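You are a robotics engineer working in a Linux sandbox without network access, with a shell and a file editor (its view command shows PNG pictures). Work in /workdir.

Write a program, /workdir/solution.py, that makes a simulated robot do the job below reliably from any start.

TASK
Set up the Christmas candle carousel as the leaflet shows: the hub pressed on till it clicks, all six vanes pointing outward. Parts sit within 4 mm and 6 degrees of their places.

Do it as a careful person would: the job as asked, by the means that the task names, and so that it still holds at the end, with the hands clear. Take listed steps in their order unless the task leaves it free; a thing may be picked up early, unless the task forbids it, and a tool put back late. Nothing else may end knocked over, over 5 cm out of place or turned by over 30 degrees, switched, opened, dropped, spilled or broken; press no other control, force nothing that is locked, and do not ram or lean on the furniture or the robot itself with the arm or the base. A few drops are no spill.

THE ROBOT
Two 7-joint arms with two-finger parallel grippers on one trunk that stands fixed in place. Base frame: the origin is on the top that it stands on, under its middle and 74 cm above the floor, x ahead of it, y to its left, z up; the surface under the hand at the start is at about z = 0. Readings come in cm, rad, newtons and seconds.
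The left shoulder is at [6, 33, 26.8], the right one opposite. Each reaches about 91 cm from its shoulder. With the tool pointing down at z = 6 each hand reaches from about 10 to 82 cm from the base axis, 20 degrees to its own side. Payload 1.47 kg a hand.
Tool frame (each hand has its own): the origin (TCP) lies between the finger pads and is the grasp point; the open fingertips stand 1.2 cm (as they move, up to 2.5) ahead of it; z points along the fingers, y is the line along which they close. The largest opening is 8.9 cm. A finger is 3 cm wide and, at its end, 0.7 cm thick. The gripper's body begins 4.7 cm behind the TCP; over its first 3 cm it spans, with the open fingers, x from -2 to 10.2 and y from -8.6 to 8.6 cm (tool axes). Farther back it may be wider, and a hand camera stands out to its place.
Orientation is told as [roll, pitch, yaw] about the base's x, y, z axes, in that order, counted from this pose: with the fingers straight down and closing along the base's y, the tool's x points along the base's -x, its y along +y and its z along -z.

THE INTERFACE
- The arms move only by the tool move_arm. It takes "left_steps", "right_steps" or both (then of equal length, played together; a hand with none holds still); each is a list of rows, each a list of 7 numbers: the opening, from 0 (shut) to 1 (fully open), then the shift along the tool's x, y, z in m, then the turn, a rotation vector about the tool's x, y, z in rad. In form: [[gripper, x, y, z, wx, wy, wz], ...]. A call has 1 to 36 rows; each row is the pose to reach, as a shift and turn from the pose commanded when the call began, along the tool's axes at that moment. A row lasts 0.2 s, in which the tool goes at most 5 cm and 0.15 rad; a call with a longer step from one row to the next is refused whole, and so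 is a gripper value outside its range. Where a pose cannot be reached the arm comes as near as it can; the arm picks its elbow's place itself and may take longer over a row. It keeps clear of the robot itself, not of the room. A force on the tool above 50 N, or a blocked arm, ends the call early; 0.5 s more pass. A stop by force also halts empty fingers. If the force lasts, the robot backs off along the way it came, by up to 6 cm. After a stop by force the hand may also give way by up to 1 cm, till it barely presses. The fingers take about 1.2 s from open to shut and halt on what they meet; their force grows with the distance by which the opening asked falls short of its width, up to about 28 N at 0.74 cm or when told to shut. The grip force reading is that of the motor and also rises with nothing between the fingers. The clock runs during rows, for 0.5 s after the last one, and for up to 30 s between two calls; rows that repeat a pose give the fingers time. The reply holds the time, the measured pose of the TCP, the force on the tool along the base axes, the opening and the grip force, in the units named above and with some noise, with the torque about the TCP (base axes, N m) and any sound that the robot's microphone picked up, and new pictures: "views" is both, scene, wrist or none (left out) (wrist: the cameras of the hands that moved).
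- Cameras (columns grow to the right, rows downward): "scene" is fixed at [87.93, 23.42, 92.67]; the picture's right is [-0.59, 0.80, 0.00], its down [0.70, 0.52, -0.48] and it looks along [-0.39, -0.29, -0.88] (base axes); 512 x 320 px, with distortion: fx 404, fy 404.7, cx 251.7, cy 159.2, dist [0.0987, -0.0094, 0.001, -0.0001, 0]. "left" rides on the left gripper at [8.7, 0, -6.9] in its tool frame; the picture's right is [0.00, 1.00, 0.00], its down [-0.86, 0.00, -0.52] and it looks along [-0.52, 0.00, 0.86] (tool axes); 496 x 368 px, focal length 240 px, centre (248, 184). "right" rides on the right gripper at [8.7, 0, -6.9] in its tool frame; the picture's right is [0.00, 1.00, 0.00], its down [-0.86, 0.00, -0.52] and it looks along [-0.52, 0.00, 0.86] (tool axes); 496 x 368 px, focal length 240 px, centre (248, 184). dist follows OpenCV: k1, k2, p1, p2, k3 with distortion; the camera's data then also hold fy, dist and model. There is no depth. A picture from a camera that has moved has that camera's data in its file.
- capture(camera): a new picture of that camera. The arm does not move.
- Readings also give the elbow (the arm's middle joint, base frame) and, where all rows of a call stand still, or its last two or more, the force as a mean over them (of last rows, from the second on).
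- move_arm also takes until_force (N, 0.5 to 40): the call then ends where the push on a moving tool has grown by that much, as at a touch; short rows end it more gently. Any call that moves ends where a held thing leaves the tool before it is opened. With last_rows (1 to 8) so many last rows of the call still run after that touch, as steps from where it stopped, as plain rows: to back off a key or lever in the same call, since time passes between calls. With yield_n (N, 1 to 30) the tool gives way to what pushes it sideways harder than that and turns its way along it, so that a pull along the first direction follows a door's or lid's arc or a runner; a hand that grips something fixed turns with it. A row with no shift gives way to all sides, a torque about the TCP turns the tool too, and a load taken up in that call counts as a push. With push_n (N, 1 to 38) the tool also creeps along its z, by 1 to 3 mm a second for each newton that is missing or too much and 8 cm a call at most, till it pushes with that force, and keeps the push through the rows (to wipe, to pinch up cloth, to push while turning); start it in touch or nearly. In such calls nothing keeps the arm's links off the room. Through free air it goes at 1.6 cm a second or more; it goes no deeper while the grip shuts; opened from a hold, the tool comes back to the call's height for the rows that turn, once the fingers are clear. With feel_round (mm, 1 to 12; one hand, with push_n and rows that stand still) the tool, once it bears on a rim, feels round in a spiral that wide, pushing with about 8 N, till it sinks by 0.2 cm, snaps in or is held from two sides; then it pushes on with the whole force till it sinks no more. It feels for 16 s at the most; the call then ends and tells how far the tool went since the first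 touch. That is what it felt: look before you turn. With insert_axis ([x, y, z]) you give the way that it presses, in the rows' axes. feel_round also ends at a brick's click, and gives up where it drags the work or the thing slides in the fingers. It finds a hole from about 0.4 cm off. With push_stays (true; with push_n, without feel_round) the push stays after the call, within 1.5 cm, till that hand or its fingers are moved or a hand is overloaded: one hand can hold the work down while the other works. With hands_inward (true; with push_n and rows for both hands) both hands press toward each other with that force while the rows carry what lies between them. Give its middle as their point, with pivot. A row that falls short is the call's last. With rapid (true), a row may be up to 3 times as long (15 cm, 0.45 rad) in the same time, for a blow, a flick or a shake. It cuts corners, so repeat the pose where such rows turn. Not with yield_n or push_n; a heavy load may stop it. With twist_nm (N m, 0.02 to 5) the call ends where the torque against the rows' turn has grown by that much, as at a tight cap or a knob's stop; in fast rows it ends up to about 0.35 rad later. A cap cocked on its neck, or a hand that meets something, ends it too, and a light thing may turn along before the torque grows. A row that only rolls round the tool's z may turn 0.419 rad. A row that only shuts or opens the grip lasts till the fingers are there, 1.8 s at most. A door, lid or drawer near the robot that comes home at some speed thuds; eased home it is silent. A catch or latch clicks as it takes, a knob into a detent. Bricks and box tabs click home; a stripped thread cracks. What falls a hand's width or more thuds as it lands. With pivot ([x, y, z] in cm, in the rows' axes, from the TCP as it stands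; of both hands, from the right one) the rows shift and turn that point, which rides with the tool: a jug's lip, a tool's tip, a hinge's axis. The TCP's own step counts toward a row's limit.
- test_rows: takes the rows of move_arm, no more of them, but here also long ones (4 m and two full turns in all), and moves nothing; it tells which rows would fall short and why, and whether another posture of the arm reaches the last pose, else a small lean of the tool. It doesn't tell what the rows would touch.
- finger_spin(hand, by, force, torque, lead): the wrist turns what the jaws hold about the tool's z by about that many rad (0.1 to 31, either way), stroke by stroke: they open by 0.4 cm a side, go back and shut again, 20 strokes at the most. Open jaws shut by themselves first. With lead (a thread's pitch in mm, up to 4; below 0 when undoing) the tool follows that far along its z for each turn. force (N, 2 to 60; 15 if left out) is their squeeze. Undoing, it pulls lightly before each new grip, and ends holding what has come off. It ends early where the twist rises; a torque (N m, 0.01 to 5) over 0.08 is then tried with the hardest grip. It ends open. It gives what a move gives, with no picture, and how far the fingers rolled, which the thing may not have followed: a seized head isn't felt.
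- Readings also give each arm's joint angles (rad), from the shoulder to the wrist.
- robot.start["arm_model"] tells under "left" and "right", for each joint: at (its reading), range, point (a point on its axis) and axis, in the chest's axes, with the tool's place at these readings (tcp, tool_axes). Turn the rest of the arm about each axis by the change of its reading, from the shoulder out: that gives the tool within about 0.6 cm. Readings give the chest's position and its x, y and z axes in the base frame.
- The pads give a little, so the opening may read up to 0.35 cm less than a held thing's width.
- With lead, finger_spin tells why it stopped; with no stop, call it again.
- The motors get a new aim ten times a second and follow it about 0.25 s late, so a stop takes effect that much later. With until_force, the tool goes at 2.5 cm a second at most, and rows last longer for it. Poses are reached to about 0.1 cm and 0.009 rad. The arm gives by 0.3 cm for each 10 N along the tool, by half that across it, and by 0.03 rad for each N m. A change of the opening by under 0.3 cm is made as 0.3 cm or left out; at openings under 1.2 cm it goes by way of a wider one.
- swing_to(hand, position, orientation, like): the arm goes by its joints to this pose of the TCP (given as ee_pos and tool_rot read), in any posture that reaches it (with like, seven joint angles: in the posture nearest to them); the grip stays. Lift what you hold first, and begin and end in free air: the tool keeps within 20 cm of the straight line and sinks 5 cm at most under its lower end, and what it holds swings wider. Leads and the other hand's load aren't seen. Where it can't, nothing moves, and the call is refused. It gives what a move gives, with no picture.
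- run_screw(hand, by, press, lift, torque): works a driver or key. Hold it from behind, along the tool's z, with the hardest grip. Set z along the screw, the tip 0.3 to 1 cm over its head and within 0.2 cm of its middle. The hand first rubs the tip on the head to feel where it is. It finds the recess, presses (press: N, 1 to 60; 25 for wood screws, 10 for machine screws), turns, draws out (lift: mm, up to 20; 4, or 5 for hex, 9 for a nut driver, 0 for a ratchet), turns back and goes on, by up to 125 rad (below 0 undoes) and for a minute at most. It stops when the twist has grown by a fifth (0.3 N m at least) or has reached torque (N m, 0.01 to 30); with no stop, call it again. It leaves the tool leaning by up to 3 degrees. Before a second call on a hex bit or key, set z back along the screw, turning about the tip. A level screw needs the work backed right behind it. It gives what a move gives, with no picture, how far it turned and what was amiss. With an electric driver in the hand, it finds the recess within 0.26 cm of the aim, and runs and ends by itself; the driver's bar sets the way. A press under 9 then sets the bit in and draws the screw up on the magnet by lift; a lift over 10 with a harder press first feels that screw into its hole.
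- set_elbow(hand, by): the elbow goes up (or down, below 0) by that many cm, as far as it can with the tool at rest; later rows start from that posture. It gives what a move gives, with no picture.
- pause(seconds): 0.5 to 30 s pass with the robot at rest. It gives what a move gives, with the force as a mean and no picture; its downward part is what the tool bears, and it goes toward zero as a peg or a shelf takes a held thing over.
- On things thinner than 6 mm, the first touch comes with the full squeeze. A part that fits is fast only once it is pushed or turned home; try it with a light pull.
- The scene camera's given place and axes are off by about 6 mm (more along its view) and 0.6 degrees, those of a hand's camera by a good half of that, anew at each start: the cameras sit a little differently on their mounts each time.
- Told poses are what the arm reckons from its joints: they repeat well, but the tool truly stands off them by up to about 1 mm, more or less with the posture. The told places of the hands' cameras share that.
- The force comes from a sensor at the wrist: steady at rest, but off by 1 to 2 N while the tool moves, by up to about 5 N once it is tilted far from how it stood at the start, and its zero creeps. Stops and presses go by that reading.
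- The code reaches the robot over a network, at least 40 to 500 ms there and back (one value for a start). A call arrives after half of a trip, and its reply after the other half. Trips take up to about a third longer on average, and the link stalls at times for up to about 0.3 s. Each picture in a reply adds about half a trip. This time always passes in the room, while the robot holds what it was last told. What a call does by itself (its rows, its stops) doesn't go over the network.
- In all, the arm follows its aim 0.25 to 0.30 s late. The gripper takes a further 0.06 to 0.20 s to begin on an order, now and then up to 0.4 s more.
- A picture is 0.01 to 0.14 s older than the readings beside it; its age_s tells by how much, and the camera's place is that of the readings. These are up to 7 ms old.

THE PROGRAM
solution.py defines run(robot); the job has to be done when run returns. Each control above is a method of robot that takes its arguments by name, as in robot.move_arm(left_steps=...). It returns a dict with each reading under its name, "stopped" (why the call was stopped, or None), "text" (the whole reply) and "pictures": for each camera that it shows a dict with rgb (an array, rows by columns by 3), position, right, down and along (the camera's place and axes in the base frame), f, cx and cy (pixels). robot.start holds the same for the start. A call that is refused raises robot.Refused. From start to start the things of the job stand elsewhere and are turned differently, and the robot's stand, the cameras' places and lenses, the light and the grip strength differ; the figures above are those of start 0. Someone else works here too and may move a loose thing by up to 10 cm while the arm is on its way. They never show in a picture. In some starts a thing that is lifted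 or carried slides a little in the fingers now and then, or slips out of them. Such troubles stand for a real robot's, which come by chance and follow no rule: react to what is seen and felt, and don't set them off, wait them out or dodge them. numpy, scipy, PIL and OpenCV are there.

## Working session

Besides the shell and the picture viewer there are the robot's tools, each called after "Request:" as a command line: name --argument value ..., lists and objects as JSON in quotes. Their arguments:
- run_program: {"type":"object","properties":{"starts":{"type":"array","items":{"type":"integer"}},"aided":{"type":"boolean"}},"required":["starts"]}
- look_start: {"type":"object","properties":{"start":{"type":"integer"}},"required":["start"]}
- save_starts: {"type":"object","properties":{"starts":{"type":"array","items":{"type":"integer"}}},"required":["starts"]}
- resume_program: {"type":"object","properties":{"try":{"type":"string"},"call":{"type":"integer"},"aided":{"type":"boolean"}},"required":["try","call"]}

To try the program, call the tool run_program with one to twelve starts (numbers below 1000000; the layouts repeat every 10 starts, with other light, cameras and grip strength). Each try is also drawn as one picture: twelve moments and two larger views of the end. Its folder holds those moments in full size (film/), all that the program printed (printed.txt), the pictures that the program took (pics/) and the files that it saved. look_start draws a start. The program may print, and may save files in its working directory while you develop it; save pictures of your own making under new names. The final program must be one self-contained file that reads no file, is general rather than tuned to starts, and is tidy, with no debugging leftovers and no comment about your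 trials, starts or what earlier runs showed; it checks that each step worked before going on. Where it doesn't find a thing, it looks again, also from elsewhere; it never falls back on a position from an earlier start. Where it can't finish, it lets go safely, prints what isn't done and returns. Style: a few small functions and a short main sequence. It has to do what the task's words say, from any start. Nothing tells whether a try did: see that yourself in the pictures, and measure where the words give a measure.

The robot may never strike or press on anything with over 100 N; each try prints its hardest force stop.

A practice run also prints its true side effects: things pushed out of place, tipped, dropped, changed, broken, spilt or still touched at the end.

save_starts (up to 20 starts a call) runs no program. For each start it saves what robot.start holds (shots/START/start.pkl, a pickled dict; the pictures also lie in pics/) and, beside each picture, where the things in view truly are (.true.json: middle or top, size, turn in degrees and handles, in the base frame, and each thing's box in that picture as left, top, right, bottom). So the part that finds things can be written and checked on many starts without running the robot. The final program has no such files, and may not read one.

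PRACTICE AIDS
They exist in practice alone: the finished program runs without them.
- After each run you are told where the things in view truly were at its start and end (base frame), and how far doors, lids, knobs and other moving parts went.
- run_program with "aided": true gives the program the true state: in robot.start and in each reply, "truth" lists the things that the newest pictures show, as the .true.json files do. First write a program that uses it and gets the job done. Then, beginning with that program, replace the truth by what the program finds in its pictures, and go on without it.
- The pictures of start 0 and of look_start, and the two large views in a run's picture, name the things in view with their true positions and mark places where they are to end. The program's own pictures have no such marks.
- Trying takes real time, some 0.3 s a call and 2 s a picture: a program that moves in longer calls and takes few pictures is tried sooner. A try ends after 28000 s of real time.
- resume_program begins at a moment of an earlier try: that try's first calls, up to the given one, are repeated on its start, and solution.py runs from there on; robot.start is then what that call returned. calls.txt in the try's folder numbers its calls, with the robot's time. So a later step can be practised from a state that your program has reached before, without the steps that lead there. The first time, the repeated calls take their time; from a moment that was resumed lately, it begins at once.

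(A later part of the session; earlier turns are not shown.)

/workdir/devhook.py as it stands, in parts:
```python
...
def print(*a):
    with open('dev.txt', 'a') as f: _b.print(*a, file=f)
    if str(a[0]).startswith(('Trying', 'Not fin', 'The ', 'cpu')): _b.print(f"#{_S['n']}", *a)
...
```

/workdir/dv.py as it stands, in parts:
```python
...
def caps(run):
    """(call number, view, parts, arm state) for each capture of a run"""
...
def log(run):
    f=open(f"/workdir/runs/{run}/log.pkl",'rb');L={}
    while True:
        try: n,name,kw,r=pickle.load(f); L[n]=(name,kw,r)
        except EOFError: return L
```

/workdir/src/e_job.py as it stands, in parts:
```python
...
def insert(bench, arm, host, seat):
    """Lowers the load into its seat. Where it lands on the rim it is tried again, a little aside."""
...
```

```bash
cd /workdir && cat src/a_geom.py src/c_fit.py
```

```text
"""Assembles the candle carousel in the leaflet's order.

Lengths are in cm. A pose is a 4 x 4 matrix. Parts are found by colour, measured by fitting
their outlines to the hand cameras' pictures, and seated by touch.
"""
from itertools import product

import cv2
import numpy as np
from scipy.spatial import ConvexHull
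from scipy.spatial.transform import Rotation

rad = np.radians
TURN = 2 * np.pi


# ---------------------------------------------------------------- poses

def pose(at=(0, 0, 0), turn=(0, 0, 0)):
    """Pose from a position and a rotation vector."""
    matrix = np.eye(4)
    matrix[:3, :3] = Rotation.from_rotvec(turn).as_matrix()
    matrix[:3, 3] = at
    return matrix


def upright(at, yaw=0.0):
    return pose(at, (0, 0, yaw))


def shift(x=0.0, y=0.0, z=0.0):
    return pose((x, y, z))


def tool_pose(at, yaw, pitch=0.0, roll=0.0):
    """Pose of a tool, from the angles that the robot reports."""
    return pose(at, Rotation.from_euler("xyz", [roll, pitch, yaw]).as_rotvec()) @ np.diag([-1.0, 1, -1, 1])


def inv(matrix):
    return np.linalg.inv(matrix)


def apply(matrix, points):
    return np.asarray(points, float) @ matrix[:3, :3].T + matrix[:3, 3]


def distance(first, second):
    return np.linalg.norm((first - second)[:3, 3])


def turn_of(matrix):
    return Rotation.from_matrix(matrix[:3, :3]).as_rotvec()


def angle_between(first, second):
    return np.linalg.norm(turn_of(inv(first) @ second))


def yaw_of(matrix):
    return np.arctan2(matrix[1, 0], matrix[0, 0])


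def lean_of(matrix):
    return np.arccos(np.clip(matrix[2, 2], -1, 1))


def wrap(angle, period=TURN):
    return (angle + period / 2) % period - period / 2


def ring(radius, z, x=0.0, y=0.0, count=32):
    angle = np.arange(count) * TURN / count
    return np.column_stack([x + radius * np.cos(angle), y + radius * np.sin(angle), np.full(count, float(z))])


def lathe(*profile, x=0.0, y=0.0):
    """Corners of a round convex solid, from (radius, height) pairs."""
    return np.vstack([ring(radius, z, x, y, 48 if radius > 3 else 20) for radius, z in profile])


def oblong(xs, ys, z):
    return np.array([(xs[0], ys[0], z), (xs[1], ys[0], z), (xs[1], ys[1], z), (xs[0], ys[1], z)], float)


def block(xs, ys, zs):
    return np.vstack([oblong(xs, ys, z) for z in zs])


# ---------------------------------------------------------------- measuring

def finger_solids(gap):
    tip = 2.5 - 1.3 * (gap / 8.9) ** 3
    return [Solid(block((-1.6, 1.6), sorted((side * inner, side * outer)), zs))
            for side in (-1, 1)
            for inner, outer, zs in ((gap / 2, gap / 2 + 0.9, (-4, tip)), (gap / 2, gap / 2 + 2.6, (-6, tip - 3)))]


class View:
    """One picture. `mount` corrects the camera's told pose and is shared by all views of a hand."""

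    def __init__(self, picture, mount, tool=None, gap=8.9):
        self.picture, self.mount, self.tool = picture, mount, tool
        self.fingers = [] if tool is None else finger_solids(gap)
        axes = np.column_stack([picture[name] for name in ("right", "down", "along")])
        self.told = pose(picture["position"], Rotation.from_matrix(axes).as_rotvec())
        self.rgb = cv2.GaussianBlur(np.asarray(picture["rgb"], np.float32), (0, 0), 0.7)
        self.slopes = [cv2.Sobel(self.rgb, -1, dx, 1 - dx, scale=0.125) for dx in (1, 0)]
        self.hue = -np.diff(np.log(self.rgb + 3), axis=2)
        self.clear = np.pad(np.ones(np.array(self.rgb.shape[:2]) - 4, np.float32), 2)
        for finger in self.fingers:
            corners = self.project(apply(tool, finger.corners)).astype(np.int32)
            cv2.fillConvexPoly(self.clear, cv2.convexHull(corners), 0)

    def camera(self):
        return self.told @ pose(self.mount[:3], self.mount[3:])

    def project(self, points):
        local = apply(inv(self.camera()), points)
        flat = local[..., :2] / np.maximum(local[..., 2:], 0.5)
        lens = self.picture
        if "dist" in lens:
            square = np.minimum((flat ** 2).sum(axis=-1, keepdims=True), 2)
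            flat = flat * (1 + lens["dist"][0] * square + lens["dist"][1] * square ** 2)
        return flat * (lens["f"], lens.get("fy", lens["f"])) + (lens["cx"] - 0.5, lens["cy"] - 0.5)

    def shows(self, points):
        """Which points lie inside the picture and are not behind the fingers."""
        pixels = self.project(points)
        seen = ((pixels > 4) & (pixels < np.array(self.rgb.shape[1::-1]) - 5)).all(axis=1)
        for finger in self.fingers:
            into = inv(self.tool)
            seen &= ~finger.hides(apply(into, self.camera()[:3, 3]), apply(into, points), 0.05)
        return seen

    def likeness(self, pixels, colour):
        """From 0 to 1: how well these pixels have the colour."""
        hue = sample(self.hue, pixels)
        outside = np.min([np.maximum(low - hue, hue - high).max(axis=-1) for low, high in COLOURS[colour]], axis=0)
        return np.clip(1 - outside / 0.08, 0, 1)

    def edge_strength(self, pixels, normals):
        """Colour step across the normals at these pixels."""
        dx, dy = (sample(image, pixels) for image in self.slopes)
        nx, ny = normals[..., :1], normals[..., 1:]
        across, along = np.linalg.norm(dx * nx + dy * ny, axis=-1), np.linalg.norm(dx * ny - dy * nx, axis=-1)
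        return np.maximum(across - 0.5 * along, 0)

    def edge_weight(self, pixels, strength):
        """From 0 to 1: how far a step of this strength stands out of the grain."""
        grain = 1.4 + 0.045 * sample(self.rgb, pixels).mean(axis=-1)
        return strength ** 2 / (strength ** 2 + grain ** 2)


def sample(image, pixels):
    flat = pixels.reshape(-1, 1, 2).astype(np.float32)
    values = [cv2.remap(image, flat[i:i + 30000], None, cv2.INTER_LINEAR, borderMode=cv2.BORDER_REPLICATE)
              for i in range(0, len(flat), 30000)]
    return np.concatenate(values).reshape(pixels.shape[:-1] + image.shape[2:])


def hidden(view, points, bodies, margin=0.1):
    """Which points lie behind one of the bodies, given as (shape, pose) and grown by the margin."""
    behind = np.zeros(len(points), bool)
    for shape, where in bodies:
        eye, local = apply(inv(where), view.camera()[:3, 3]), apply(inv(where), points)
        for solid in shape.solids:
            behind |= solid.hides(eye, local, margin)
    return behind


def outline(view, shape, where, others=()):
    """Visible points on the shape's edges (in its own frame) and their normals in the picture."""
    loops = [solid.corners[cv2.convexHull(view.project(apply(where, solid.corners)).astype(np.float32),
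                                          returnPoints=False)[:, 0]] for solid in shape.solids] + shape.marks
    starts, ends = np.vstack(loops), np.vstack([np.roll(loop, -1, axis=0) for loop in loops])
    run = view.project(apply(where, ends)) - view.project(apply(where, starts))
    length = np.linalg.norm(run, axis=1) + 1e-6
    count = np.clip(np.round(length / 2.5), 1, 60).astype(int)
    edge = np.repeat(np.arange(len(count)), count)
    part = np.concatenate([(np.arange(n) + 0.5) / n for n in count])[:, None]
    points = starts[edge] + part * (ends - starts)[edge]
    normals = (run[:, ::-1] * (1, -1) / length[:, None])[edge]
    placed = apply(where, points)
    seen = (view.shows(placed) & (length[edge] > 0.5)
            & ~hidden(view, placed, [(shape, where)], -0.04) & ~hidden(view, placed, others))
    return points[seen], normals[seen]


def nearest_edges(view, pixels, normals, reach):
    """For each outline point the best edge along its normal: its offset in pixels and a weight."""
    steps = np.arange(-reach - 0.5, reach + 0.6, 0.5)
    strength = view.edge_strength(pixels[:, None] + steps[:, None] * normals[:, None], normals[:, None])
    middle = strength[:, 1:-1]
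    peaks = (middle >= strength[:, :-2]) & (middle > strength[:, 2:])
    best = 1 + np.argmax(peaks * np.sqrt(middle) * np.exp(-(steps[1:-1] / reach) ** 2), axis=1)
    before, at, after = (strength[np.arange(len(best)), best + k] for k in (-1, 0, 1))
    offset = steps[best] + np.clip(0.25 * (before - after) / np.minimum(before - 2 * at + after, -1e-6), -0.5, 0.5)
    return offset, peaks.any(axis=1) * view.edge_weight(pixels, at)


NARROW = (5, 4, 3, 2, 2, 1.5)  # how far edges are looked for in each round of a fit, in pixels
WIDE = (14, 11, 8, 6) + NARROW[1:]


def adjust(sights, values, spreads, reaches=NARROW):
    """Fits `values` so that outlines lie on edges; `spreads` says how far each is trusted to be off.

    sights(values) lists (view, shape, pose, others). Returns the values and the share of edges found.
    """
    values, spreads = np.array(values, float), np.array(spreads, float)
    first, free, share = values.copy(), np.flatnonzero(spreads), 0.0
    for reach in reaches:
        edges = [outline(*sight) for sight in sights(values)]

        def across(trial):
            return np.concatenate([(view.project(apply(where, points)) * normals).sum(axis=1)
                                   for (view, _, where, _), (points, normals) in zip(sights(trial), edges)])

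        found = [nearest_edges(view, view.project(apply(where, points)), normals, reach)
                 for (view, _, where, _), (points, normals) in zip(sights(values), edges) if len(points)]
        if sum(len(offset) for offset, _ in found) < 12:
            return first, 0.0
        offset, weight = (np.concatenate(column) for column in zip(*found))
        slope = np.column_stack([(across(values + 1e-3 * spreads * (np.arange(len(values)) == i)) - across(values))
                                 / 1e-3 for i in free])
        moved, step, miss = (values - first)[free] / spreads[free], np.zeros(len(free)), offset
        for _ in range(4):
            trust = 0.3 * weight / (1 + (miss / (0.3 * reach)) ** 2)
            step = np.linalg.solve(slope.T * trust @ slope + np.eye(len(free)), slope.T * trust @ offset - moved)
            miss = offset - slope @ step
        values[free] += step * spreads[free]
        share = np.mean(weight * (np.abs(miss) < 0.9))
    sights(values)
    return values, share


def refine(shape, views, where, spreads, others=(), about=None, **options):
    """Improves a pose. `spreads` are three shifts and three turns in the frame `about` (default: its own)."""
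    about = where if about is None else about
    rest = inv(about) @ where

    def moved(values):
        return about @ pose(values[:3], values[3:]) @ rest

    values, share = adjust(lambda values: [(view, shape, moved(values), others) for view in views],
                           np.zeros(6), spreads, **options)
    return moved(values), share


def best_fit(fits):
    return max(fits, key=lambda fit: fit[1])


def turn_to_holes(view, where, holes, others, reach):
    """Turns a pose about its axis, by up to `reach`, till the holes lie on the darkest spots."""
    def darkness(turned):
        middles = apply(turned, holes)
        shown = view.shows(middles) & ~hidden(view, middles, others)
        rings = (view.project(middles[:, None] + ring(radius, 0, count=10)) for radius in (0.17, 0.6))
        inside, outside = (np.log(3 + sample(view.rgb, pixels).mean(axis=2)) for pixels in rings)
        return (shown * (np.percentile(outside, 30, axis=1) - inside.mean(axis=1))).sum()

    return max((where @ upright((0, 0, 0), yaw) for yaw in np.arange(-reach, reach, rad(1))), key=darkness)


# ---------------------------------------------------------------- finding

def placed_points(spots, points):
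    """Points of a shape for each of the spots (x, y, z, yaw)."""
    cos, sin = np.cos(spots[:, 3:]), np.sin(spots[:, 3:])
    x, y, z = np.transpose(points)
    return spots[:, None, :3] + np.stack([cos * x - sin * y, sin * x + cos * y, z + 0 * cos], axis=-1)


def colour_scores(views, colour, points):
    """For each row of points, the share that has the colour."""
    total, seen = 0, 0
    for view in views:
        pixels = view.project(points)
        clear = sample(view.clear, pixels)
        total, seen = total + (clear * view.likeness(pixels, colour)).sum(axis=1), seen + clear.sum(axis=1)
    return total / np.maximum(seen, points.shape[1])


def edge_scores(views, spots, shape):
    """How well the outline meets edges at each spot; spots that lie close together share one outline."""
    total, seen = np.zeros(len(spots)), np.zeros(len(spots))
    tiles = np.unique(np.round(spots / (6, 6, 1, 0.4)), axis=0, return_inverse=True)[1].ravel()
    for members in (np.flatnonzero(tiles == tile) for tile in range(tiles.max() + 1)):
        middle = spots[members].mean(axis=0)
        for view in views:
            points, normals = outline(view, shape, upright(middle[:3], middle[3]))
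            if len(points) > 8:
                every = 1 + len(points) // 60
                pixels = view.project(placed_points(spots[members], points[::every]))
                strength = view.edge_strength(pixels, normals[::every])
                total[members] += every * view.edge_weight(pixels, strength).sum(axis=1)
                seen[members] += len(points)
    return total / np.maximum(seen, 40)


def coloured_spots(shape, views, around, reach):
    """Rows of x, y, z, yaw and a score for the places that have the shape's colours."""
    xs, ys = (around[i] + np.arange(-reach[i], reach[i], shape.step) for i in (0, 1))
    for yaw in np.arange(0, shape.period - 0.01, rad(6)) if shape.period else [0.0]:
        spots = np.stack(np.meshgrid(xs, ys, shape.rest, yaw, 1.0), axis=-1).reshape(-1, 5)
        for colour, least, points in shape.probes:
            if len(spots):
                score = colour_scores(views, colour, placed_points(spots[:, :4], points))
                spots[:, 4] *= score
                spots = spots[score > least]
        yield spots


def search(shape, views, around, reach, count=1):
    """Poses of up to `count` parts of this shape that stand within `reach` (x, y) of a point, best first."""
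    spots, colours = np.hsplit(np.vstack(list(coloured_spots(shape, views, around, reach))), [4])
    if not len(spots):
        return []
    scores, fits, found = colours.ravel() ** 0.5 * edge_scores(views, spots, shape), [], []
    for _ in range(4 * count + 3):
        if not scores.any():
            break
        best = spots[np.argmax(scores)]
        where, share = refine(shape, views, upright(best[:3], best[3]), shape.flat(0.4, 0.08))
        colour = np.prod([colour_scores(views, name, apply(where, points)[None]) for name, _, points in shape.probes])
        fits += [(share * colour, where)] if share > 0.3 else []
        scores[np.linalg.norm(spots[:, :2] - best[:2], axis=1) < 0.4 * shape.spacing] = 0
    for _, where in sorted(fits, key=lambda fit: -fit[0]):
        if all(distance(where, other) > shape.spacing for other in found):
            found.append(where)
    return found[:count]


def search_fallen(shape, views, around, reach):
    """The best fit of a part that lies tilted or on top of something.

    Random poses are sifted by their colours and scattered anew, round after round; the best are fitted to the edges.
    """
    random, middle = np.random.default_rng(0), np.array([0, 0, shape.height / 3])
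    low, high = np.array([(*around - reach, 1.5, -1.2, -1.2, -np.pi), (*around + reach, 10, 1.2, 1.2, np.pi)])
    tries = random.uniform(low, high, (300000, 6))
    for scatter in np.geomspace(1.5, 0.3, 8):
        turns = (Rotation.from_rotvec(tries[:, 3:] * (1, 1, 0)) * Rotation.from_rotvec(tries[:, 3:] * (0, 0, 1)))
        axes, scores = turns.as_matrix().transpose(0, 2, 1), np.exp(-0.1 * np.hypot(tries[:, 3], tries[:, 4]))
        for colour, _, points in shape.probes:
            scores *= 0.05 + colour_scores(views, colour, (points - middle) @ axes + tries[:, None, :3])
        best = np.argsort(-scores)[:3000]
        poses = [pose(tries[i, :3], turns[i].as_rotvec()) @ shift(*-middle) for i in best[:1000:50]]
        noise = random.normal(size=(10, len(best), 6)) * scatter * (1, 1, 1, 0.2, 0.2, 0.2)
        tries = np.clip(np.vstack([tries[best], *(tries[best] + noise)]), low, high)
    where, _ = best_fit(refine(shape, views, where, shape.free(0.8, 0.8, 0.2, 0.2), about=where @ shift(*middle),
                               reaches=WIDE) for where in poses)
    where, share = refine(shape, views, where, shape.free(0.3, 0.3, 0.08, 0.08))
    if shape.holes:  # round to the fingers, which can then close along a level line
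        where = where @ upright((0, 0, 0), np.arctan2(where[2, 1], where[2, 0]))
    return where, share
```

```bash
cd /workdir && ls runs | tail -30; ls runs/030_start4 runs/030_start4/film; cat runs/030_start4/printed.txt | tail -30
```

```text
026_start9
027_start0
027_start1
027_start2
027_start3
027_start4
027_start9
028_start246813
028_start531979
028_start7100
028_start7211
028_start7322
028_start7433
028_start7544
028_start7655
028_start7766
028_start7877
028_start7988
028_start8099
029_start7433
030_start1
030_start11
030_start12
030_start2
030_start20
030_start26
030_start29
030_start4
030_start6
030_start7
runs/030_start4:
calls.txt
dev.txt
film
film.png
log.pkl
pics
printed.txt
solution.py
st004.pkl
st006.pkl
st008.pkl
st011.pkl
st013.pkl
st015.pkl
st018.pkl
st020.pkl
st022.pkl
st024.pkl
st026.pkl
st028.pkl
st030.pkl
st032.pkl
st039.pkl
st044.pkl
st046.pkl
st048.pkl
st055.pkl
st060.pkl
st063.pkl
st065.pkl
st073.pkl
st078.pkl
st082.pkl
st083.pkl
st090.pkl
st095.pkl
st096.pkl
st097.pkl
st104.pkl
st109.pkl
st112.pkl
st114.pkl
st120.pkl
st126.pkl
st128.pkl
st130.pkl
st137.pkl
st142.pkl
st143.pkl
st145.pkl
st152.pkl
st157.pkl
st159.pkl
st160.pkl
st167.pkl
st172.pkl
st173.pkl
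st174.pkl
st181.pkl
st186.pkl
st187.pkl
st189.pkl
st195.pkl
st200.pkl
st208.pkl
st210.pkl
st217.pkl
st222.pkl
st224.pkl
st226.pkl
st227.pkl
st229.pkl
st236.pkl
st238.pkl
st240.pkl
st242.pkl
st244.pkl
st247.pkl
st250.pkl
st267.pkl
st269.pkl
st271.pkl
st272.pkl
st274.pkl
st282.pkl
st284.pkl
st286.pkl
st288.pkl
st291.pkl
st293.pkl
st295.pkl
st297.pkl
st318.pkl
st321.pkl
st323.pkl
st324.pkl
st326.pkl
st334.pkl
st336.pkl
st338.pkl
st341.pkl
st344.pkl
st346.pkl
st348.pkl
st350.pkl
st359.pkl
st362.pkl
st364.pkl
st365.pkl
st367.pkl
st375.pkl
st377.pkl
st379.pkl
st382.pkl
st385.pkl
st387.pkl
st389.pkl
st391.pkl
st403.pkl
st406.pkl
st408.pkl
st409.pkl
st411.pkl
st419.pkl
st421.pkl
st423.pkl
st426.pkl
st429.pkl
st431.pkl
st433.pkl
st435.pkl
st468.pkl
st471.pkl
st474.pkl
st475.pkl
st477.pkl
st485.pkl
st487.pkl
st489.pkl
st491.pkl
st494.pkl
st496.pkl
st498.pkl
st500.pkl
st535.pkl
st537.pkl
st540.pkl
st541.pkl
st543.pkl
st551.pkl
st553.pkl
st555.pkl
st557.pkl
st560.pkl
st562.pkl
st564.pkl
st566.pkl
st576.pkl
st579.pkl
st582.pkl
st583.pkl
st585.pkl
st593.pkl
st595.pkl
st597.pkl
st599.pkl
st602.pkl
st604.pkl
st606.pkl
st608.pkl
st617.pkl
st620.pkl
st622.pkl
st623.pkl
st625.pkl
st633.pkl
st635.pkl
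st637.pkl
st640.pkl
st643.pkl
st645.pkl
st647.pkl
st649.pkl
st658.pkl
st661.pkl
st664.pkl
st665.pkl
st667.pkl
st675.pkl
st677.pkl
st679.pkl
st681.pkl
st684.pkl
st686.pkl
st688.pkl
st690.pkl
st700.pkl
st703.pkl
st706.pkl
st707.pkl
st709.pkl
st717.pkl
st719.pkl
st721.pkl
st723.pkl
st726.pkl
st728.pkl
st730.pkl
st732.pkl
st742.pkl
st745.pkl
st748.pkl

runs/030_start4/film:
00_0s.png
01_45s.png
02_118s.png
03_180s.png
04_260s.png
05_367s.png
06_573s.png
07_786s.png
08_1026s.png
09_1201s.png
10_1402s.png
11_1611s.png
#207 The hub has clicked.
#220 Trying (test): vane left proud, mode 0
#227 Trying again: the vane does not sit in its place
#251 Trying again: the base is out of sight or lies on its side
#264 Trying (test): vane left proud, mode 0
#298 Trying again: the hub is not to be seen
#351 Trying again: the hub is not to be seen
#392 Trying again: the hub is not to be seen
#436 Trying again: the hub is not to be seen
#501 Trying again: the hub is not to be seen
#567 Trying again: the hub is not to be seen
#609 Trying again: the hub is not to be seen
#650 Trying again: the hub is not to be seen
#691 Trying again: the hub is not to be seen
#733 Trying again: the hub is not to be seen
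#749 Not finished: a vane could not be fitted. Still to be fitted: 6 x vane.
#750 cpu 102.67880688
```

```bash
cd /workdir && awk '/#21[0-9] |#22[0-9] |#23[0-9] |#24[0-9] /' runs/030_start4/dev.txt | cut -c1-260 | head -70; ls runs/030_start4/pics | sed -n 60,90p
```

```text
   #210 t579 r {'until_force': 8} [48.26, -31.5, 12.42] F[0.3, 0.0, 0.0] g2.95 el[11.1, -32.8, 56.1] j7 1.599 
  #211 fit vane [ 48.26 -29.9    2.3 ] yaw-89.9 tilt[0. 0.] moved[-0.04 -0.02  0.  ] [ 0.   0.  -0.1] share 0.93 TRUE-est [ 0.03 -0.07  0.  ] yaw-90.0 tilt0
  #211 fit vane [ 48.26 -29.9    2.3 ] yaw-89.9 tilt[0. 0.] moved[-0.04 -0.02  0.  ] [ 0.   0.  -0.1] share 0.93 TRUE-est [ 0.03 -0.07  0.  ] yaw-90.0 tilt0
   #212 t581 r {'until_force': 6} [48.24, -31.4, 10.41] F[0.0, -0.2, 0.1] g2.95 el[12.38, -32.49, 55.91] j7 1.59 
   #213 t584 r {'until_force': 6} [48.23, -31.44, 6.49] F[0.1, 0.2, 0.4] g2.95 el[14.99, -31.89, 55.2] j7 1.562 
  #218 fit hub [ 46.82 -13.34  19.12] yaw91.0 tilt[0.6 0.1] moved[ 0.17  0.01 -0.05] [ 0.4 -0.8 -0.4] share 0.79
  #218 fit vane [ 40.39 -13.62  24.17] yaw91.4 tilt[-0.4  4.6] moved[ 0.02 -0.03  0.01] [-0.4  3.5  0. ] share 0.91 TRUE-est [ 0.05 -0.12 -0.06] yaw91.0 tilt5
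  hold #218 [0.23 0.   0.16] [-0.4 -3.5 -0. ] TRUE-est [ 0.05 -0.12 -0.06] yaw91.0 tilt5
   #220 t603 r {'until_force': 6} [46.77, -9.44, 24.6] F[0.5, 0.0, 0.3] g1.2 el[10.31, -30.81, 56.22] j7 -1.112 
  release #220 at [ 46.76 -10.73  20.36] yaw91.1 tilt[0.5 0.3]
  #223 fit vane [ 46.78 -10.72  20.26] yaw91.7 tilt[0.2 1.1] moved[ 0.01 -0.03 -0.1 ] [-0.3  0.8  0.7] share 0.57 TRUE-est [ 0.07 -0.14 -0.46] yaw91.0 tilt6
  sits #223 1 False vane [-0.13 -0.06  0.49] [-2.7  5.6  0.4] TRUE-est [ 0.04 -0.1  -0.06] yaw91.0 tilt6
  #225 fit vane [ 46.84 -10.86  20.26] yaw91.4 tilt[-2.  6.] moved[ 0.01  0.01 -0.02] [0.2 0.4 0.1] share 0.79 TRUE-est [ 0.05 -0.12 -0.01] yaw91.0 tilt6
  sits #225 1 False vane [-0.12 -0.05  0.47] [-2.5  6.   0.5] TRUE-est [ 0.05 -0.12 -0.01] yaw91.0 tilt6
  #227 fit vane [ 46.84 -10.87  20.25] yaw91.3 tilt[-1.9  5.9] moved[-0.01 -0.   -0.01] [ 0.1 -0.1 -0.2] share 0.80 TRUE-est [ 0.03 -0.11 -0.01] yaw91.0 tilt6
  sits #227 1 False vane [-0.13 -0.05  0.46] [-2.4  5.8  0.3] TRUE-est [ 0.03 -0.11 -0.01] yaw91.0 tilt6
PICK #227 vane right [ 46.84 -10.87  20.25] yaw91.3 tilt[-1.9  5.9]
  #230 fit vane [ 46.81 -10.88  20.25] yaw91.1 tilt[-1.9  5.9] moved[-0.01  0.03  0.  ] [ 0.  -0.  -0.2] share 0.73 TRUE-est [ 0.04 -0.1  -0.01] yaw91.0 tilt6
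  #230 fit vane [ 46.81 -10.88  20.25] yaw91.1 tilt[-1.9  5.9] moved[-0.01  0.03  0.  ] [ 0.  -0.  -0.2] share 0.73 TRUE-est [ 0.04 -0.1  -0.01] yaw91.0 tilt6
   #231 t623 r {'until_force': 6} [46.57, -8.54, 28.16] F[-0.1, 0.1, 0.2] g2.8 el[10.59, -30.0, 56.1] j7 2.169 
   #232 t626 r {'until_force': 6} [46.64, -8.91, 24.14] F[-0.1, -0.3, 0.3] g2.8 el[10.99, -29.81, 56.01] j7 2.175 
   #236 t634 r {'until_force': 8} [43.23, -11.24, 28.24] F[0.2, 0.6, -2.0] g1.2 el[6.89, -32.9, 56.59] j7 1.047 
  #237 fit hub [ 46.78 -13.4   19.12] yaw120.0 tilt[0.6 0.1] moved[-0.06  0.04  0.  ] [ 0. -0. 29.] share 0.16
   #247 t650 r {'until_force': 8} [46.81, -13.55, 27.97] F[0.2, -0.4, 0.3] g1.25 el[5.62, -32.91, 56.61] j7 1.175 
137_right.png
143_left.json
143_left.png
149_left.json
149_left.png
156_left.json
156_left.png
161_right.json
161_right.png
169_right.json
169_right.png
174_right.json
174_right.png
178_right.json
178_right.png
185_right.json
185_right.png
191_right.json
191_right.png
194_left.json
194_left.png
202_left.json
202_left.png
207_left.json
207_left.png
209_left.json
209_left.png
217_left.json
217_left.png
223_left.json
223_left.png
```

View /workdir/runs/030_start4/film.png

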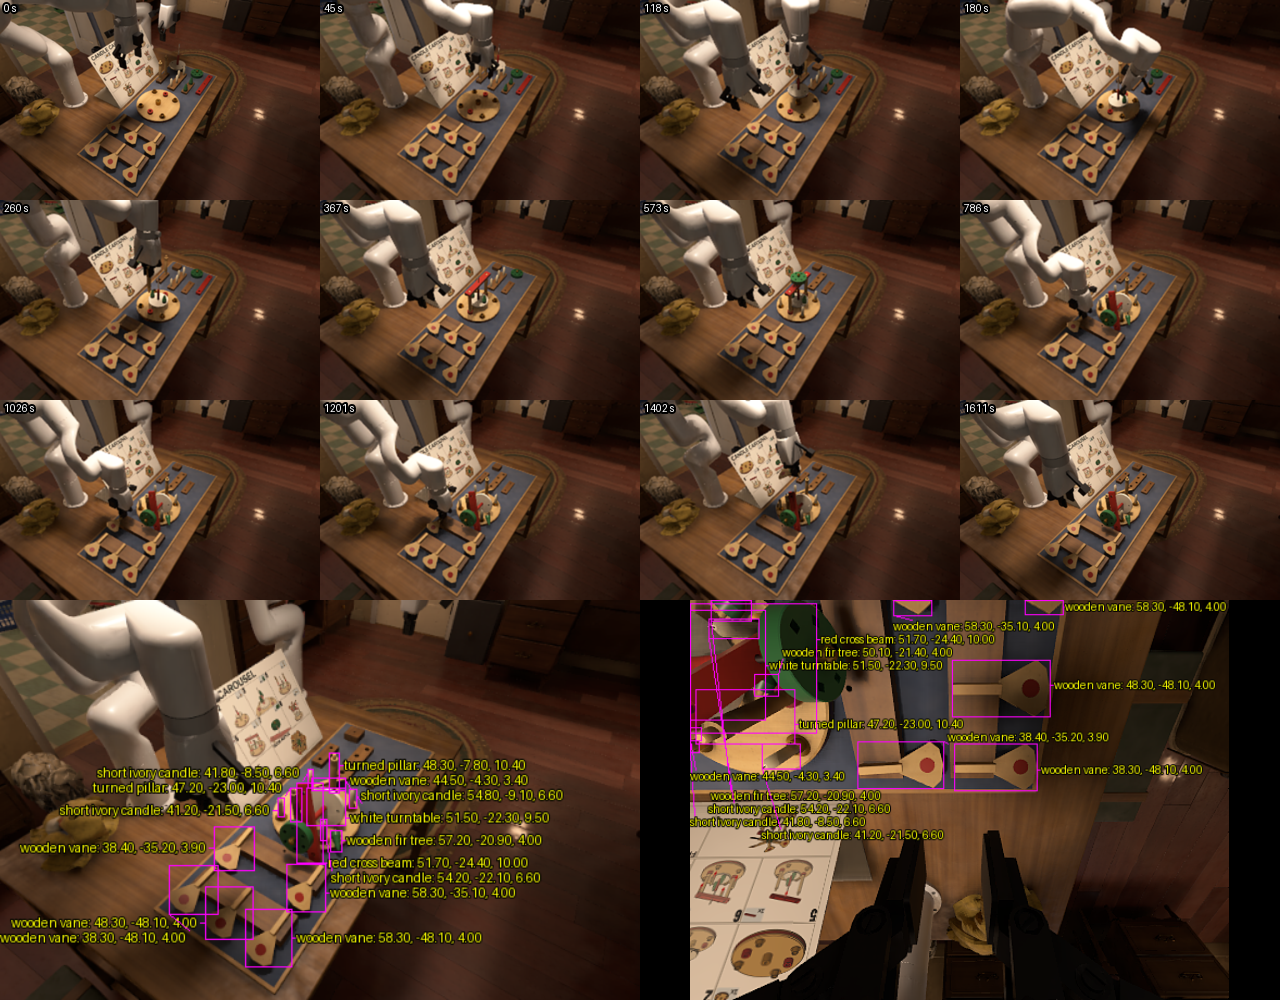

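```bash
cd /workdir && ls runs/030_start4/pics | grep png | awk -F_ '$1>215 && $1<255' | tr '\n' ' '; python3 - <<'E'
from PIL import Image
import glob
fs=[f for f in sorted(glob.glob('/workdir/runs/030_start4/pics/*.png')) if 222<int(f.split('/')[-1][:3])<250][:6]
print(fs)
W,H=496,368
im=Image.new('RGB',(W*3,H*2))
for i,f in enumerate(fs): im.paste(Image.open(f).convert('RGB'),(W*(i%3),H*(i//3)))
im.save('/workdir/v/r30_4.png')
E
sed -n 225,252p runs/030_start4/calls.txt | cut -c1-200
```

```text
217_left.png 223_left.png 226_left.png 232_left.png 238_left.png 249_right.png ['/workdir/runs/030_start4/pics/223_left.png', '/workdir/runs/030_start4/pics/226_left.png', '/workdir/runs/030_start4/pics/232_left.png', '/workdir/runs/030_start4/pics/238_left.png', '/workdir/runs/030_start4/pics/249_right.png']
225 610.1 s capture
226 612.3 s move_arm
227 612.6 s capture
228 618.0 s move_arm
229 620.7 s move_arm
230 621.0 s capture
231 623.2 s move_arm
232 626.1 s move_arm
233 627.9 s move_arm
234 630.3 s move_arm
235 633.3 s move_arm
236 634.5 s move_arm
237 634.9 s capture
238 637.4 s move_arm
239 637.8 s capture
240 640.1 s move_arm
241 640.5 s capture
242 642.8 s move_arm
243 643.2 s capture
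244 645.8 s move_arm
245 646.1 s capture
246 648.6 s move_arm
247 649.9 s move_arm
248 650.2 s capture
249 653.4 s move_arm
250 654.7 s move_arm
251 655.0 s capture
252 659.3 s move_arm
```

```bash
cd /workdir && ls runs/030_start4/pics | grep png | tr '\n' ' ' | cut -c1-2500; echo; grep -c capture runs/030_start4/calls.txt; head -240 runs/030_start4/calls.txt | grep -c capture; cat dv.py | head -60
```

```text
000_left.png 000_right.png 000_scene.png 007_left.png 009_left.png 012_left.png 016_left.png 018_left.png 021_left.png 025_right.png 027_right.png 030_right.png 032_right.png 035_right.png 037_right.png 042_left.png 052_left.png 058_left.png 064_right.png 073_right.png 079_right.png 085_left.png 095_left.png 100_left.png 107_right.png 115_right.png 121_right.png 123_right.png 131_right.png 137_right.png 143_left.png 149_left.png 156_left.png 161_right.png 169_right.png 174_right.png 178_right.png 185_right.png 191_right.png 194_left.png 202_left.png 207_left.png 209_left.png 217_left.png 223_left.png 226_left.png 232_left.png 238_left.png 249_right.png 256_right.png 262_right.png 264_right.png 266_right.png 269_right.png 276_right.png 279_right.png 281_right.png 283_right.png 285_right.png 288_right.png 291_right.png 309_right.png 311_right.png 314_right.png 317_right.png 325_right.png 327_right.png 329_right.png 331_right.png 335_right.png 337_right.png 339_right.png 341_right.png 363_right.png 366_right.png 368_right.png 371_right.png 380_right.png 382_right.png 384_right.png 387_right.png 390_right.png 392_right.png 394_right.png 396_right.png 406_right.png 409_right.png 411_right.png 414_right.png 422_right.png 424_right.png 426_right.png 429_right.png 433_right.png 435_right.png 437_right.png 439_right.png 451_right.png 454_right.png 456_right.png 460_right.png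 468_right.png 470_right.png 472_right.png 475_right.png 478_right.png 480_right.png 482_right.png 484_right.png 519_right.png 522_right.png 525_right.png 528_right.png 536_right.png 538_right.png 540_right.png 542_right.png 545_right.png 547_right.png 549_right.png 552_right.png 588_right.png 590_right.png 593_right.png 596_right.png 604_right.png 606_right.png 608_right.png 610_right.png 613_right.png 615_right.png 617_right.png 619_right.png 630_right.png 633_right.png 636_right.png 639_right.png 647_right.png 649_right.png 651_right.png 653_right.png 657_right.png 659_right.png 661_right.png 663_right.png 672_right.png 675_right.png 677_right.png 680_right.png 688_right.png 690_right.png 692_right.png 696_right.png 699_right.png 701_right.png 703_right.png 705_right.png 714_right.png 717_right.png 720_right.png 723_right.png 731_right.png 734_right.png 736_right.png 738_right.png 741_right.png 743_right.png 745_right.png 747_right.png 757_right.png 760_right.png 763_right.png 766_right.png 774_right.png 777_right.png 779_right.png 781_right.png 784_right.png 786_right.png 788_right.png 790_r

181
53
from dev import *
NAMES={s.name:s for s in [BASE,*KIT]}
def caps(run):
    """(call number, view, parts, arm state) for each capture of a run"""
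    d=f"/workdir/runs/{run}"
    pics=[p for p in sorted(glob.glob(d+'/pics/*.png')) if not os.path.basename(p).startswith('000')]
    calls=[int(l.split()[0]) for l in open(d+'/calls.txt') if 'capture' in l and l.split()[0].isdigit()]
    out={}
    for n,p in zip(calls[-len(pics):],pics):
        f=f'{d}/st{n-1:03d}.pkl'
        if not os.path.exists(f): continue
        st=pickle.load(open(f,'rb')); parts=[]
        for nm,w,*rest in st['parts']:
            q=Part(NAMES[nm],np.array(w)); q.seated=rest[0]; parts.append(q)
        if 'scene' in p: out[n]=(mkview(p,np.zeros(6)),parts,None); continue
        a=st['arms']['right' in os.path.basename(p)]
        v=View(load(p),np.array(a[0]),np.array(a[4]),a[5]); v.path=p
        out[n]=(v,parts,a)
    return out
def log(run):
    f=open(f"/workdir/runs/{run}/log.pkl",'rb');L={}
    while True:
        try: n,name,kw,r=pickle.load(f); L[n]=(name,kw,r)
        except EOFError: return L
```

```bash
cd /workdir && cat > t_pics.py <<'E'
import sys
from dv import *
from PIL import Image
run=sys.argv[1]; ns=[int(a) for a in sys.argv[2:]]
C=caps(run)
W,H=496,368
im=Image.new('RGB',(W*min(3,len(ns)),H*((len(ns)+2)//3)))
for i,n in enumerate(ns): im.paste(Image.open(C[n][0].path).convert('RGB'),(W*(i%3),H*(i//3)))
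im.save('/workdir/v/pics.png')
E
python3 t_pics.py 030_start4 223 230 237 239 241 248; python3 - <<'E'
import sys; sys.path.insert(0,'/workdir')
from dv import *
L=log('030_start4')
for n in range(228,240):
    name,kw,r=L[n]; print(n,name,r['right_ee_pos'],r['right_tool_rot'],r['right_contact_force'],r['right_wrist_torque'],r['right_finger_gap'],r.get('heard'))
E
```

```text
228 move_arm [45.44, -8.65, 30.27] [-0.028, 0.089, 2.475] [0.2, 0.3, 0.5] [-0.05, 0.08, -0.02] 2.8 None
229 move_arm [46.54, -8.35, 30.15] [-0.031, 0.103, 1.592] [0.2, 0.2, -0.1] [-0.03, 0.08, -0.02] 2.8 NoneTraceback (most recent call last):
  File "<stdin>", line 5, in <module>
KeyError: 'right_ee_pos'
```

View /workdir/v/pics.png

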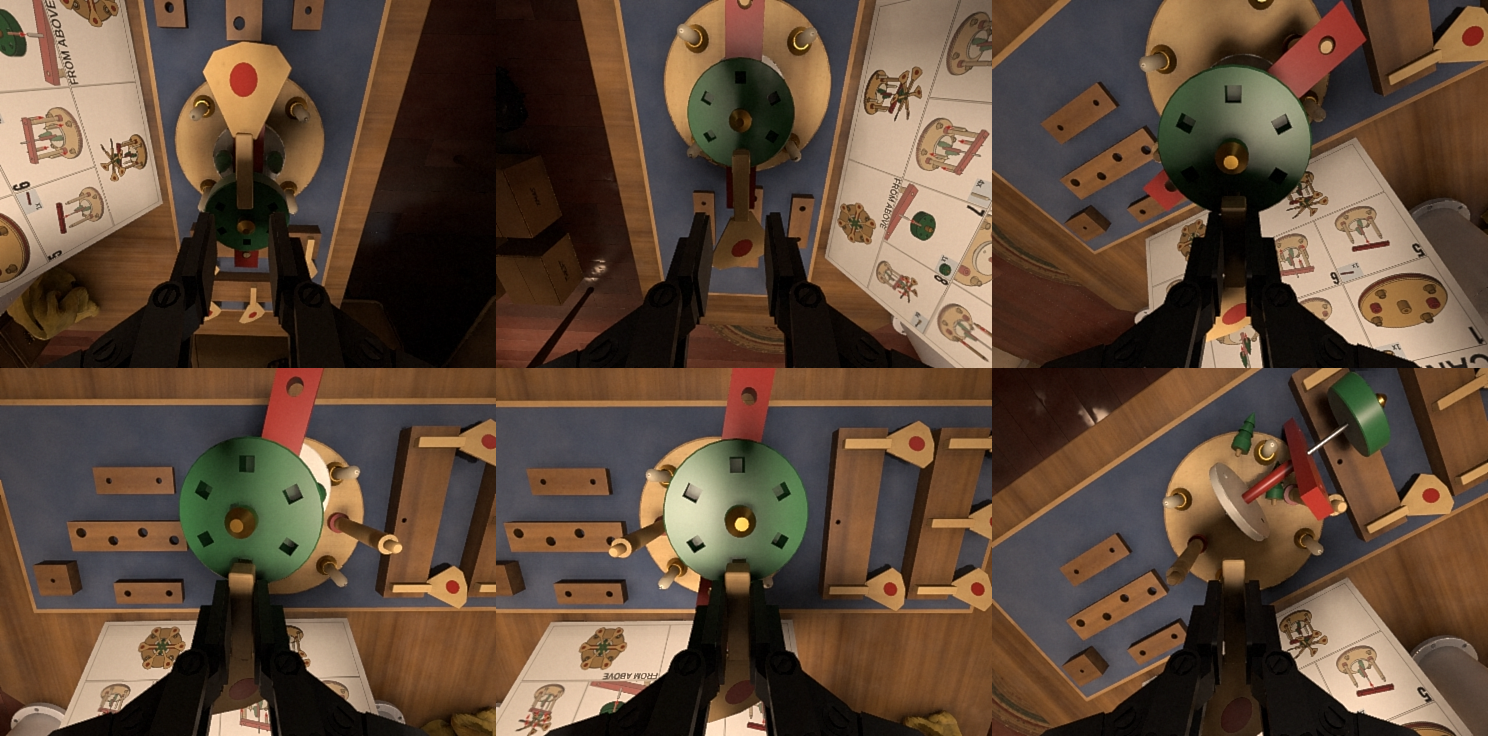

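```bash
cd /workdir && cat runs/030_start20/printed.txt; grep -n "PICK.*vane" runs/030_start20/dev.txt | cut -c1-120; grep -E "^PICK.*vane|fit hub|hold #|until_force': 6.*touch|release|inplace|Trying" runs/030_start20/dev.txt | awk '/PICK.*vane/{f=1} f' | sed -e 's/el\[.*//' | cut -c1-150 | head -90
```

```text
#205 The hub has clicked.
#233 Trying (test): vane left proud, mode 2
#335 Trying again: the vane does not go in
#395 Trying again: a vane is out of place
#395 Not finished: there is no room to take a vane. Still to be fitted: 1 x vane.
#397 cpu 75.417584584
172:PICK #206 vane right [ 48.01 -30.02   2.3 ] yaw-89.6 tilt[0. 0.]
186:PICK #221 vane right [ 38.   -30.04   2.3 ] yaw-89.4 tilt[0. 0.]
199:PICK #235 vane right [ 58.02 -29.98   2.3 ] yaw-89.8 tilt[0. 0.]
214:PICK #250 vane right [ 48.06 -42.97   2.3 ] yaw-89.9 tilt[0. 0.]
230:PICK #266 vane right [ 37.96 -43.     2.3 ] yaw-89.3 tilt[0. 0.]
299:PICK #358 vane right [ 38.02 -42.9    2.3 ] yaw-89.9 tilt[0. 0.]
317:PICK #376 vane right [ 58.   -42.92   2.3 ] yaw-89.4 tilt[0. 0.]
PICK #206 vane right [ 48.01 -30.02   2.3 ] yaw-89.6 tilt[0. 0.]
  #216 fit hub [ 46.59 -13.52  19.1 ] yaw91.1 tilt[ 0.7 -0.1] moved[ 0.07  0.24 -0.06] [ 0.8 -1.2  0.1] share 0.82
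  hold #216 [-0.1   0.02 -0.01] [ 1.2  0.5 -0. ] TRUE-est [ 0.2  -0.05 -0.08] yaw91.0 tilt1
   #218 t553 r {'until_force': 6} [46.54, -9.31, 23.81] F[0.0, 0.2, 1.3] g1.2 
  release #218 at [ 46.57 -10.91  19.72] yaw91.2 tilt[0.4 0.1]
  inplace True vane off[-0.02 -0.01 -0.12] [-1.1  2.   0.5]
PICK #221 vane right [ 38.   -30.04   2.3 ] yaw-89.4 tilt[0. 0.]
  #231 fit hub [ 46.59 -13.53  19.04] yaw90.9 tilt[-0.3  0.2] moved[-0.01  0.   -0.06] [-1.   0.4 -0.1] share 0.67
  hold #231 [-0.    0.11 -0.03] [-0.1  0.2  0. ] TRUE-est [ 0.25  0.04 -0.02] yaw151.0 tilt1
Trying (test): vane left proud, mode 2
  release #233 at [ 44.3  -12.25  20.26] yaw150.6 tilt[-0.2  0.1]
PICK #235 vane right [ 58.02 -29.98   2.3 ] yaw-89.8 tilt[0. 0.]
  #245 fit hub [ 46.59 -13.53  19.03] yaw90.8 tilt[-0.3 -0.4] moved[-0.   -0.   -0.02] [-0.1 -0.7 -0.1] share 0.82
  hold #245 [-0.17  0.11  0.05] [ 1.4  0.7 -0. ] TRUE-est [ 0.15 -0.01 -0.06] yaw30.0 tilt2
   #247 t615 r {'until_force': 6} [50.26, -11.25, 23.83] F[-0.4, 0.0, 0.9] g1.2 
  release #247 at [ 48.92 -12.16  19.66] yaw30.6 tilt[-0.5 -0.5]
  inplace True vane off[ 0.01 -0.01 -0.14] [-0.6  1.2 -0.2]
PICK #250 vane right [ 48.06 -42.97   2.3 ] yaw-89.9 tilt[0. 0.]
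  #261 fit hub [ 46.63 -13.52  19.02] yaw89.8 tilt[-0.7 -0.8] moved[ 0.02 -0.05 -0.  ] [-0.4 -0.4 -1. ] share 0.76
  hold #261 [0.03 0.02 0.02] [-0.4  0.1  0. ] TRUE-est [ 0.16 -0.04 -0.08] yaw-150.0 tilt1
   #263 t647 r {'until_force': 6} [43.07, -15.59, 23.83] F[-0.4, 0.2, 1.1] g1.2 
  release #263 at [ 44.45 -14.78  19.73] yaw-150.2 tilt[-0.6 -0.8]
  inplace True vane off[-0.05  0.    0.04] [-0.1  1.1  0.6]
PICK #266 vane right [ 37.96 -43.     2.3 ] yaw-89.3 tilt[0. 0.]
  #278 fit hub [ 46.63 -13.52  19.01] yaw91.0 tilt[-0.5 -0.8] moved[-0.01  0.   -0.02] [0.2 0.1 1.2] share 0.82
  hold #278 [ 0.08 -0.02 -0.22] [ 0.2  1.2 -0. ] TRUE-est [ 0.11 -0.06 -0.18] yaw-90.0 tilt1
   #280 t676 r {'until_force': 6} [46.69, -17.76, 25.09] F[0.2, 0.1, 1.1] g1.2 
  #284 fit hub [ 46.67 -13.51  18.96] yaw90.6 tilt[-0.2 -1.1] moved[ 0.01 -0.04 -0.05] [ 0.2 -0.4 -0.4] share 0.84
  hold #284 [ 0.12 -0.01 -0.2 ] [-0.1  1.1 -0. ] TRUE-est [ 0.18 -0.03 -0.11] yaw-89.0 tilt1
   #286 t684 r {'until_force': 6} [46.77, -17.86, 25.08] F[0.0, 0.3, 0.6] g1.2 
  #290 fit hub [ 46.66 -13.52  18.96] yaw90.8 tilt[-0.3 -1.1] moved[-0.01  0.01 -0.  ] [-0.1  0.   0.2] share 0.85
  hold #290 [ 0.1  -0.04 -0.22] [-0.2  1.2 -0.1] TRUE-est [ 0.1   0.01 -0.2 ] yaw-90.0 tilt1
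   #292 t691 r {'until_force': 6} [46.75, -17.95, 25.08] F[-0.3, 0.2, 0.9] g1.2 
  #296 fit hub [ 46.67 -13.5   18.93] yaw90.6 tilt[-0.5 -1.3] moved[ 0.02 -0.02 -0.02] [-0.2 -0.2 -0.2] share 0.86
  hold #296 [ 0.1  -0.03 -0.23] [-0.3  1.3 -0.1] TRUE-est [ 0.15 -0.09 -0.1 ] yaw-89.0 tilt1
   #298 t701 r {'until_force': 6} [46.74, -17.7, 23.78] F[-0.3, 0.1, 1.0] g1.2 
  #302 fit hub [ 46.68 -13.52  18.93] yaw90.8 tilt[-0.5 -1.2] moved[-0.01 -0.   -0.  ] [-0.   0.1  0.2] share 0.88
  hold #302 [ 0.11 -0.03 -0.22] [-0.4  1.3 -0.1] TRUE-est [ 0.1  -0.07 -0.19] yaw-90.0 tilt1
   #304 t711 r {'until_force': 6} [46.8, -17.76, 23.76] F[-0.1, 0.3, 0.9] g1.2 
  #308 fit hub [ 46.67 -13.53  18.93] yaw91.2 tilt[-0.5 -1.2] moved[-0.01  0.   -0.  ] [ 0.  -0.   0.4] share 0.89
  hold #308 [ 0.09 -0.02 -0.24] [-0.3  1.4 -0.1] TRUE-est [ 0.17 -0.1  -0.16] yaw-90.0 tilt0
   #310 t719 r {'until_force': 6} [46.71, -17.89, 25.1] F[-0.1, 0.0, 0.7] g1.2 
  #314 fit hub [ 46.69 -13.53  18.93] yaw91.2 tilt[-0.6 -1. ] moved[ 0.   -0.01  0.  ] [-0.   0.2 -0. ] share 0.88
  hold #314 [ 0.1  -0.02 -0.24] [-0.2  1.2 -0.1] TRUE-est [ 0.12 -0.09 -0.14] yaw-89.0 tilt1
   #316 t726 r {'until_force': 6} [46.86, -18.03, 25.08] F[0.2, -0.1, 1.0] g1.2 
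  #320 fit hub [ 46.68 -13.51  18.92] yaw91.2 tilt[-0.6 -1.1] moved[ 0.02  0.   -0.01] [-0.  -0.1  0. ] share 0.83
  hold #320 [ 0.1  -0.03 -0.24] [-0.3  1.3 -0.1] TRUE-est [ 0.15 -0.08 -0.19] yaw-89.0 tilt0
   #322 t737 r {'until_force': 6} [46.75, -17.63, 23.79] F[0.0, 0.0, 0.9] g1.2 
  #326 fit hub [ 46.67 -13.52  18.93] yaw91.1 tilt[-0.5 -0.9] moved[-0.01  0.01  0.01] [ 0.1  0.1 -0. ] share 0.88
  hold #326 [ 0.1  -0.03 -0.24] [-0.3  1.3 -0.1] TRUE-est [ 0.11 -0.07 -0.2 ] yaw-89.0 tilt1
   #328 t744 r {'until_force': 6} [46.96, -17.81, 25.08] F[-0.1, -0.2, 0.9] g1.2 
  #332 fit hub [ 46.68 -13.52  18.93] yaw91.2 tilt[-0.6 -0.9] moved[ 0.01 -0.01  0.  ] [-0.  0.  0.] share 0.86
  hold #332 [ 0.1  -0.02 -0.24] [-0.3  1.4 -0.1] TRUE-est [ 0.12 -0.06 -0.13] yaw-89.0 tilt1
   #334 t752 r {'until_force': 6} [46.66, -17.76, 25.05] F[0.0, 0.2, 0.3] g1.2 
Trying again: the vane does not go in
   #340 t764 r {'until_force': 6} [38.23, -44.51, 7.54] F[0.3, 0.7, 0.8] g1.2 
   #343 t768 r {'until_force': 6} [38.2, -44.73, 7.73] F[0.1, 0.0, 0.7] g1.2 
   #346 t774 r {'until_force': 6} [38.17, -44.47, 6.44] F[0.2, 0.0, 1.0] g1.2 
  release #346 at [ 38.14 -42.86   2.59] yaw-89.8 tilt[ 0.1 -0.1]
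PICK #358 vane right [ 38.02 -42.9    2.3 ] yaw-89.9 tilt[0. 0.]
  #371 fit hub [ 46.68 -13.53  18.94] yaw91.2 tilt[-0.6 -0.8] moved[-0.02  0.    0.  ] [-0.   0.1  0. ] share 0.84
  hold #371 [ 0.02 -0.02  0.02] [-0.4  0.1  0. ] TRUE-est [ 0.09  0.08 -0.03] yaw-89.0 tilt3
   #373 t821 r {'until_force': 6} [46.75, -17.76, 23.79] F[-0.1, 0.2, 0.6] g1.2 
  release #373 at [ 46.74 -16.19  19.69] yaw-88.7 tilt[-0.6 -0.8]
  inplace True vane off[-0.02 -0.    0.05] [ 0.1  1.3 -0.1]
PICK #376 vane right [ 58.   -42.92   2.3 ] yaw-89.4 tilt[0. 0.]
  #386 fit hub [ 46.71 -13.44  18.94] yaw91.2 tilt[-0.2 -0.9] moved[ 0.09 -0.04  0.01] [ 0.4 -0.1 -0. ] share 0.87
  hold #386 [-0.1  -0.01 -0.05] [ 0.1  4.7 -0. ] TRUE-est [ 0.16 -0.04 -0.13] yaw-29.0 tilt4
   #388 t851 r {'until_force': 6} [50.26, -15.44, 23.89] F[-0.5, 0.1, 1.0] g1.2 
  release #388 at [ 49.02 -14.69  19.86] yaw-29.0 tilt[-0.  -1.2]
  inplace True vane off[-0.09  0.02  0.09] [ 0.1  2.4 -0.1]
Trying again: a vane is out of place
```

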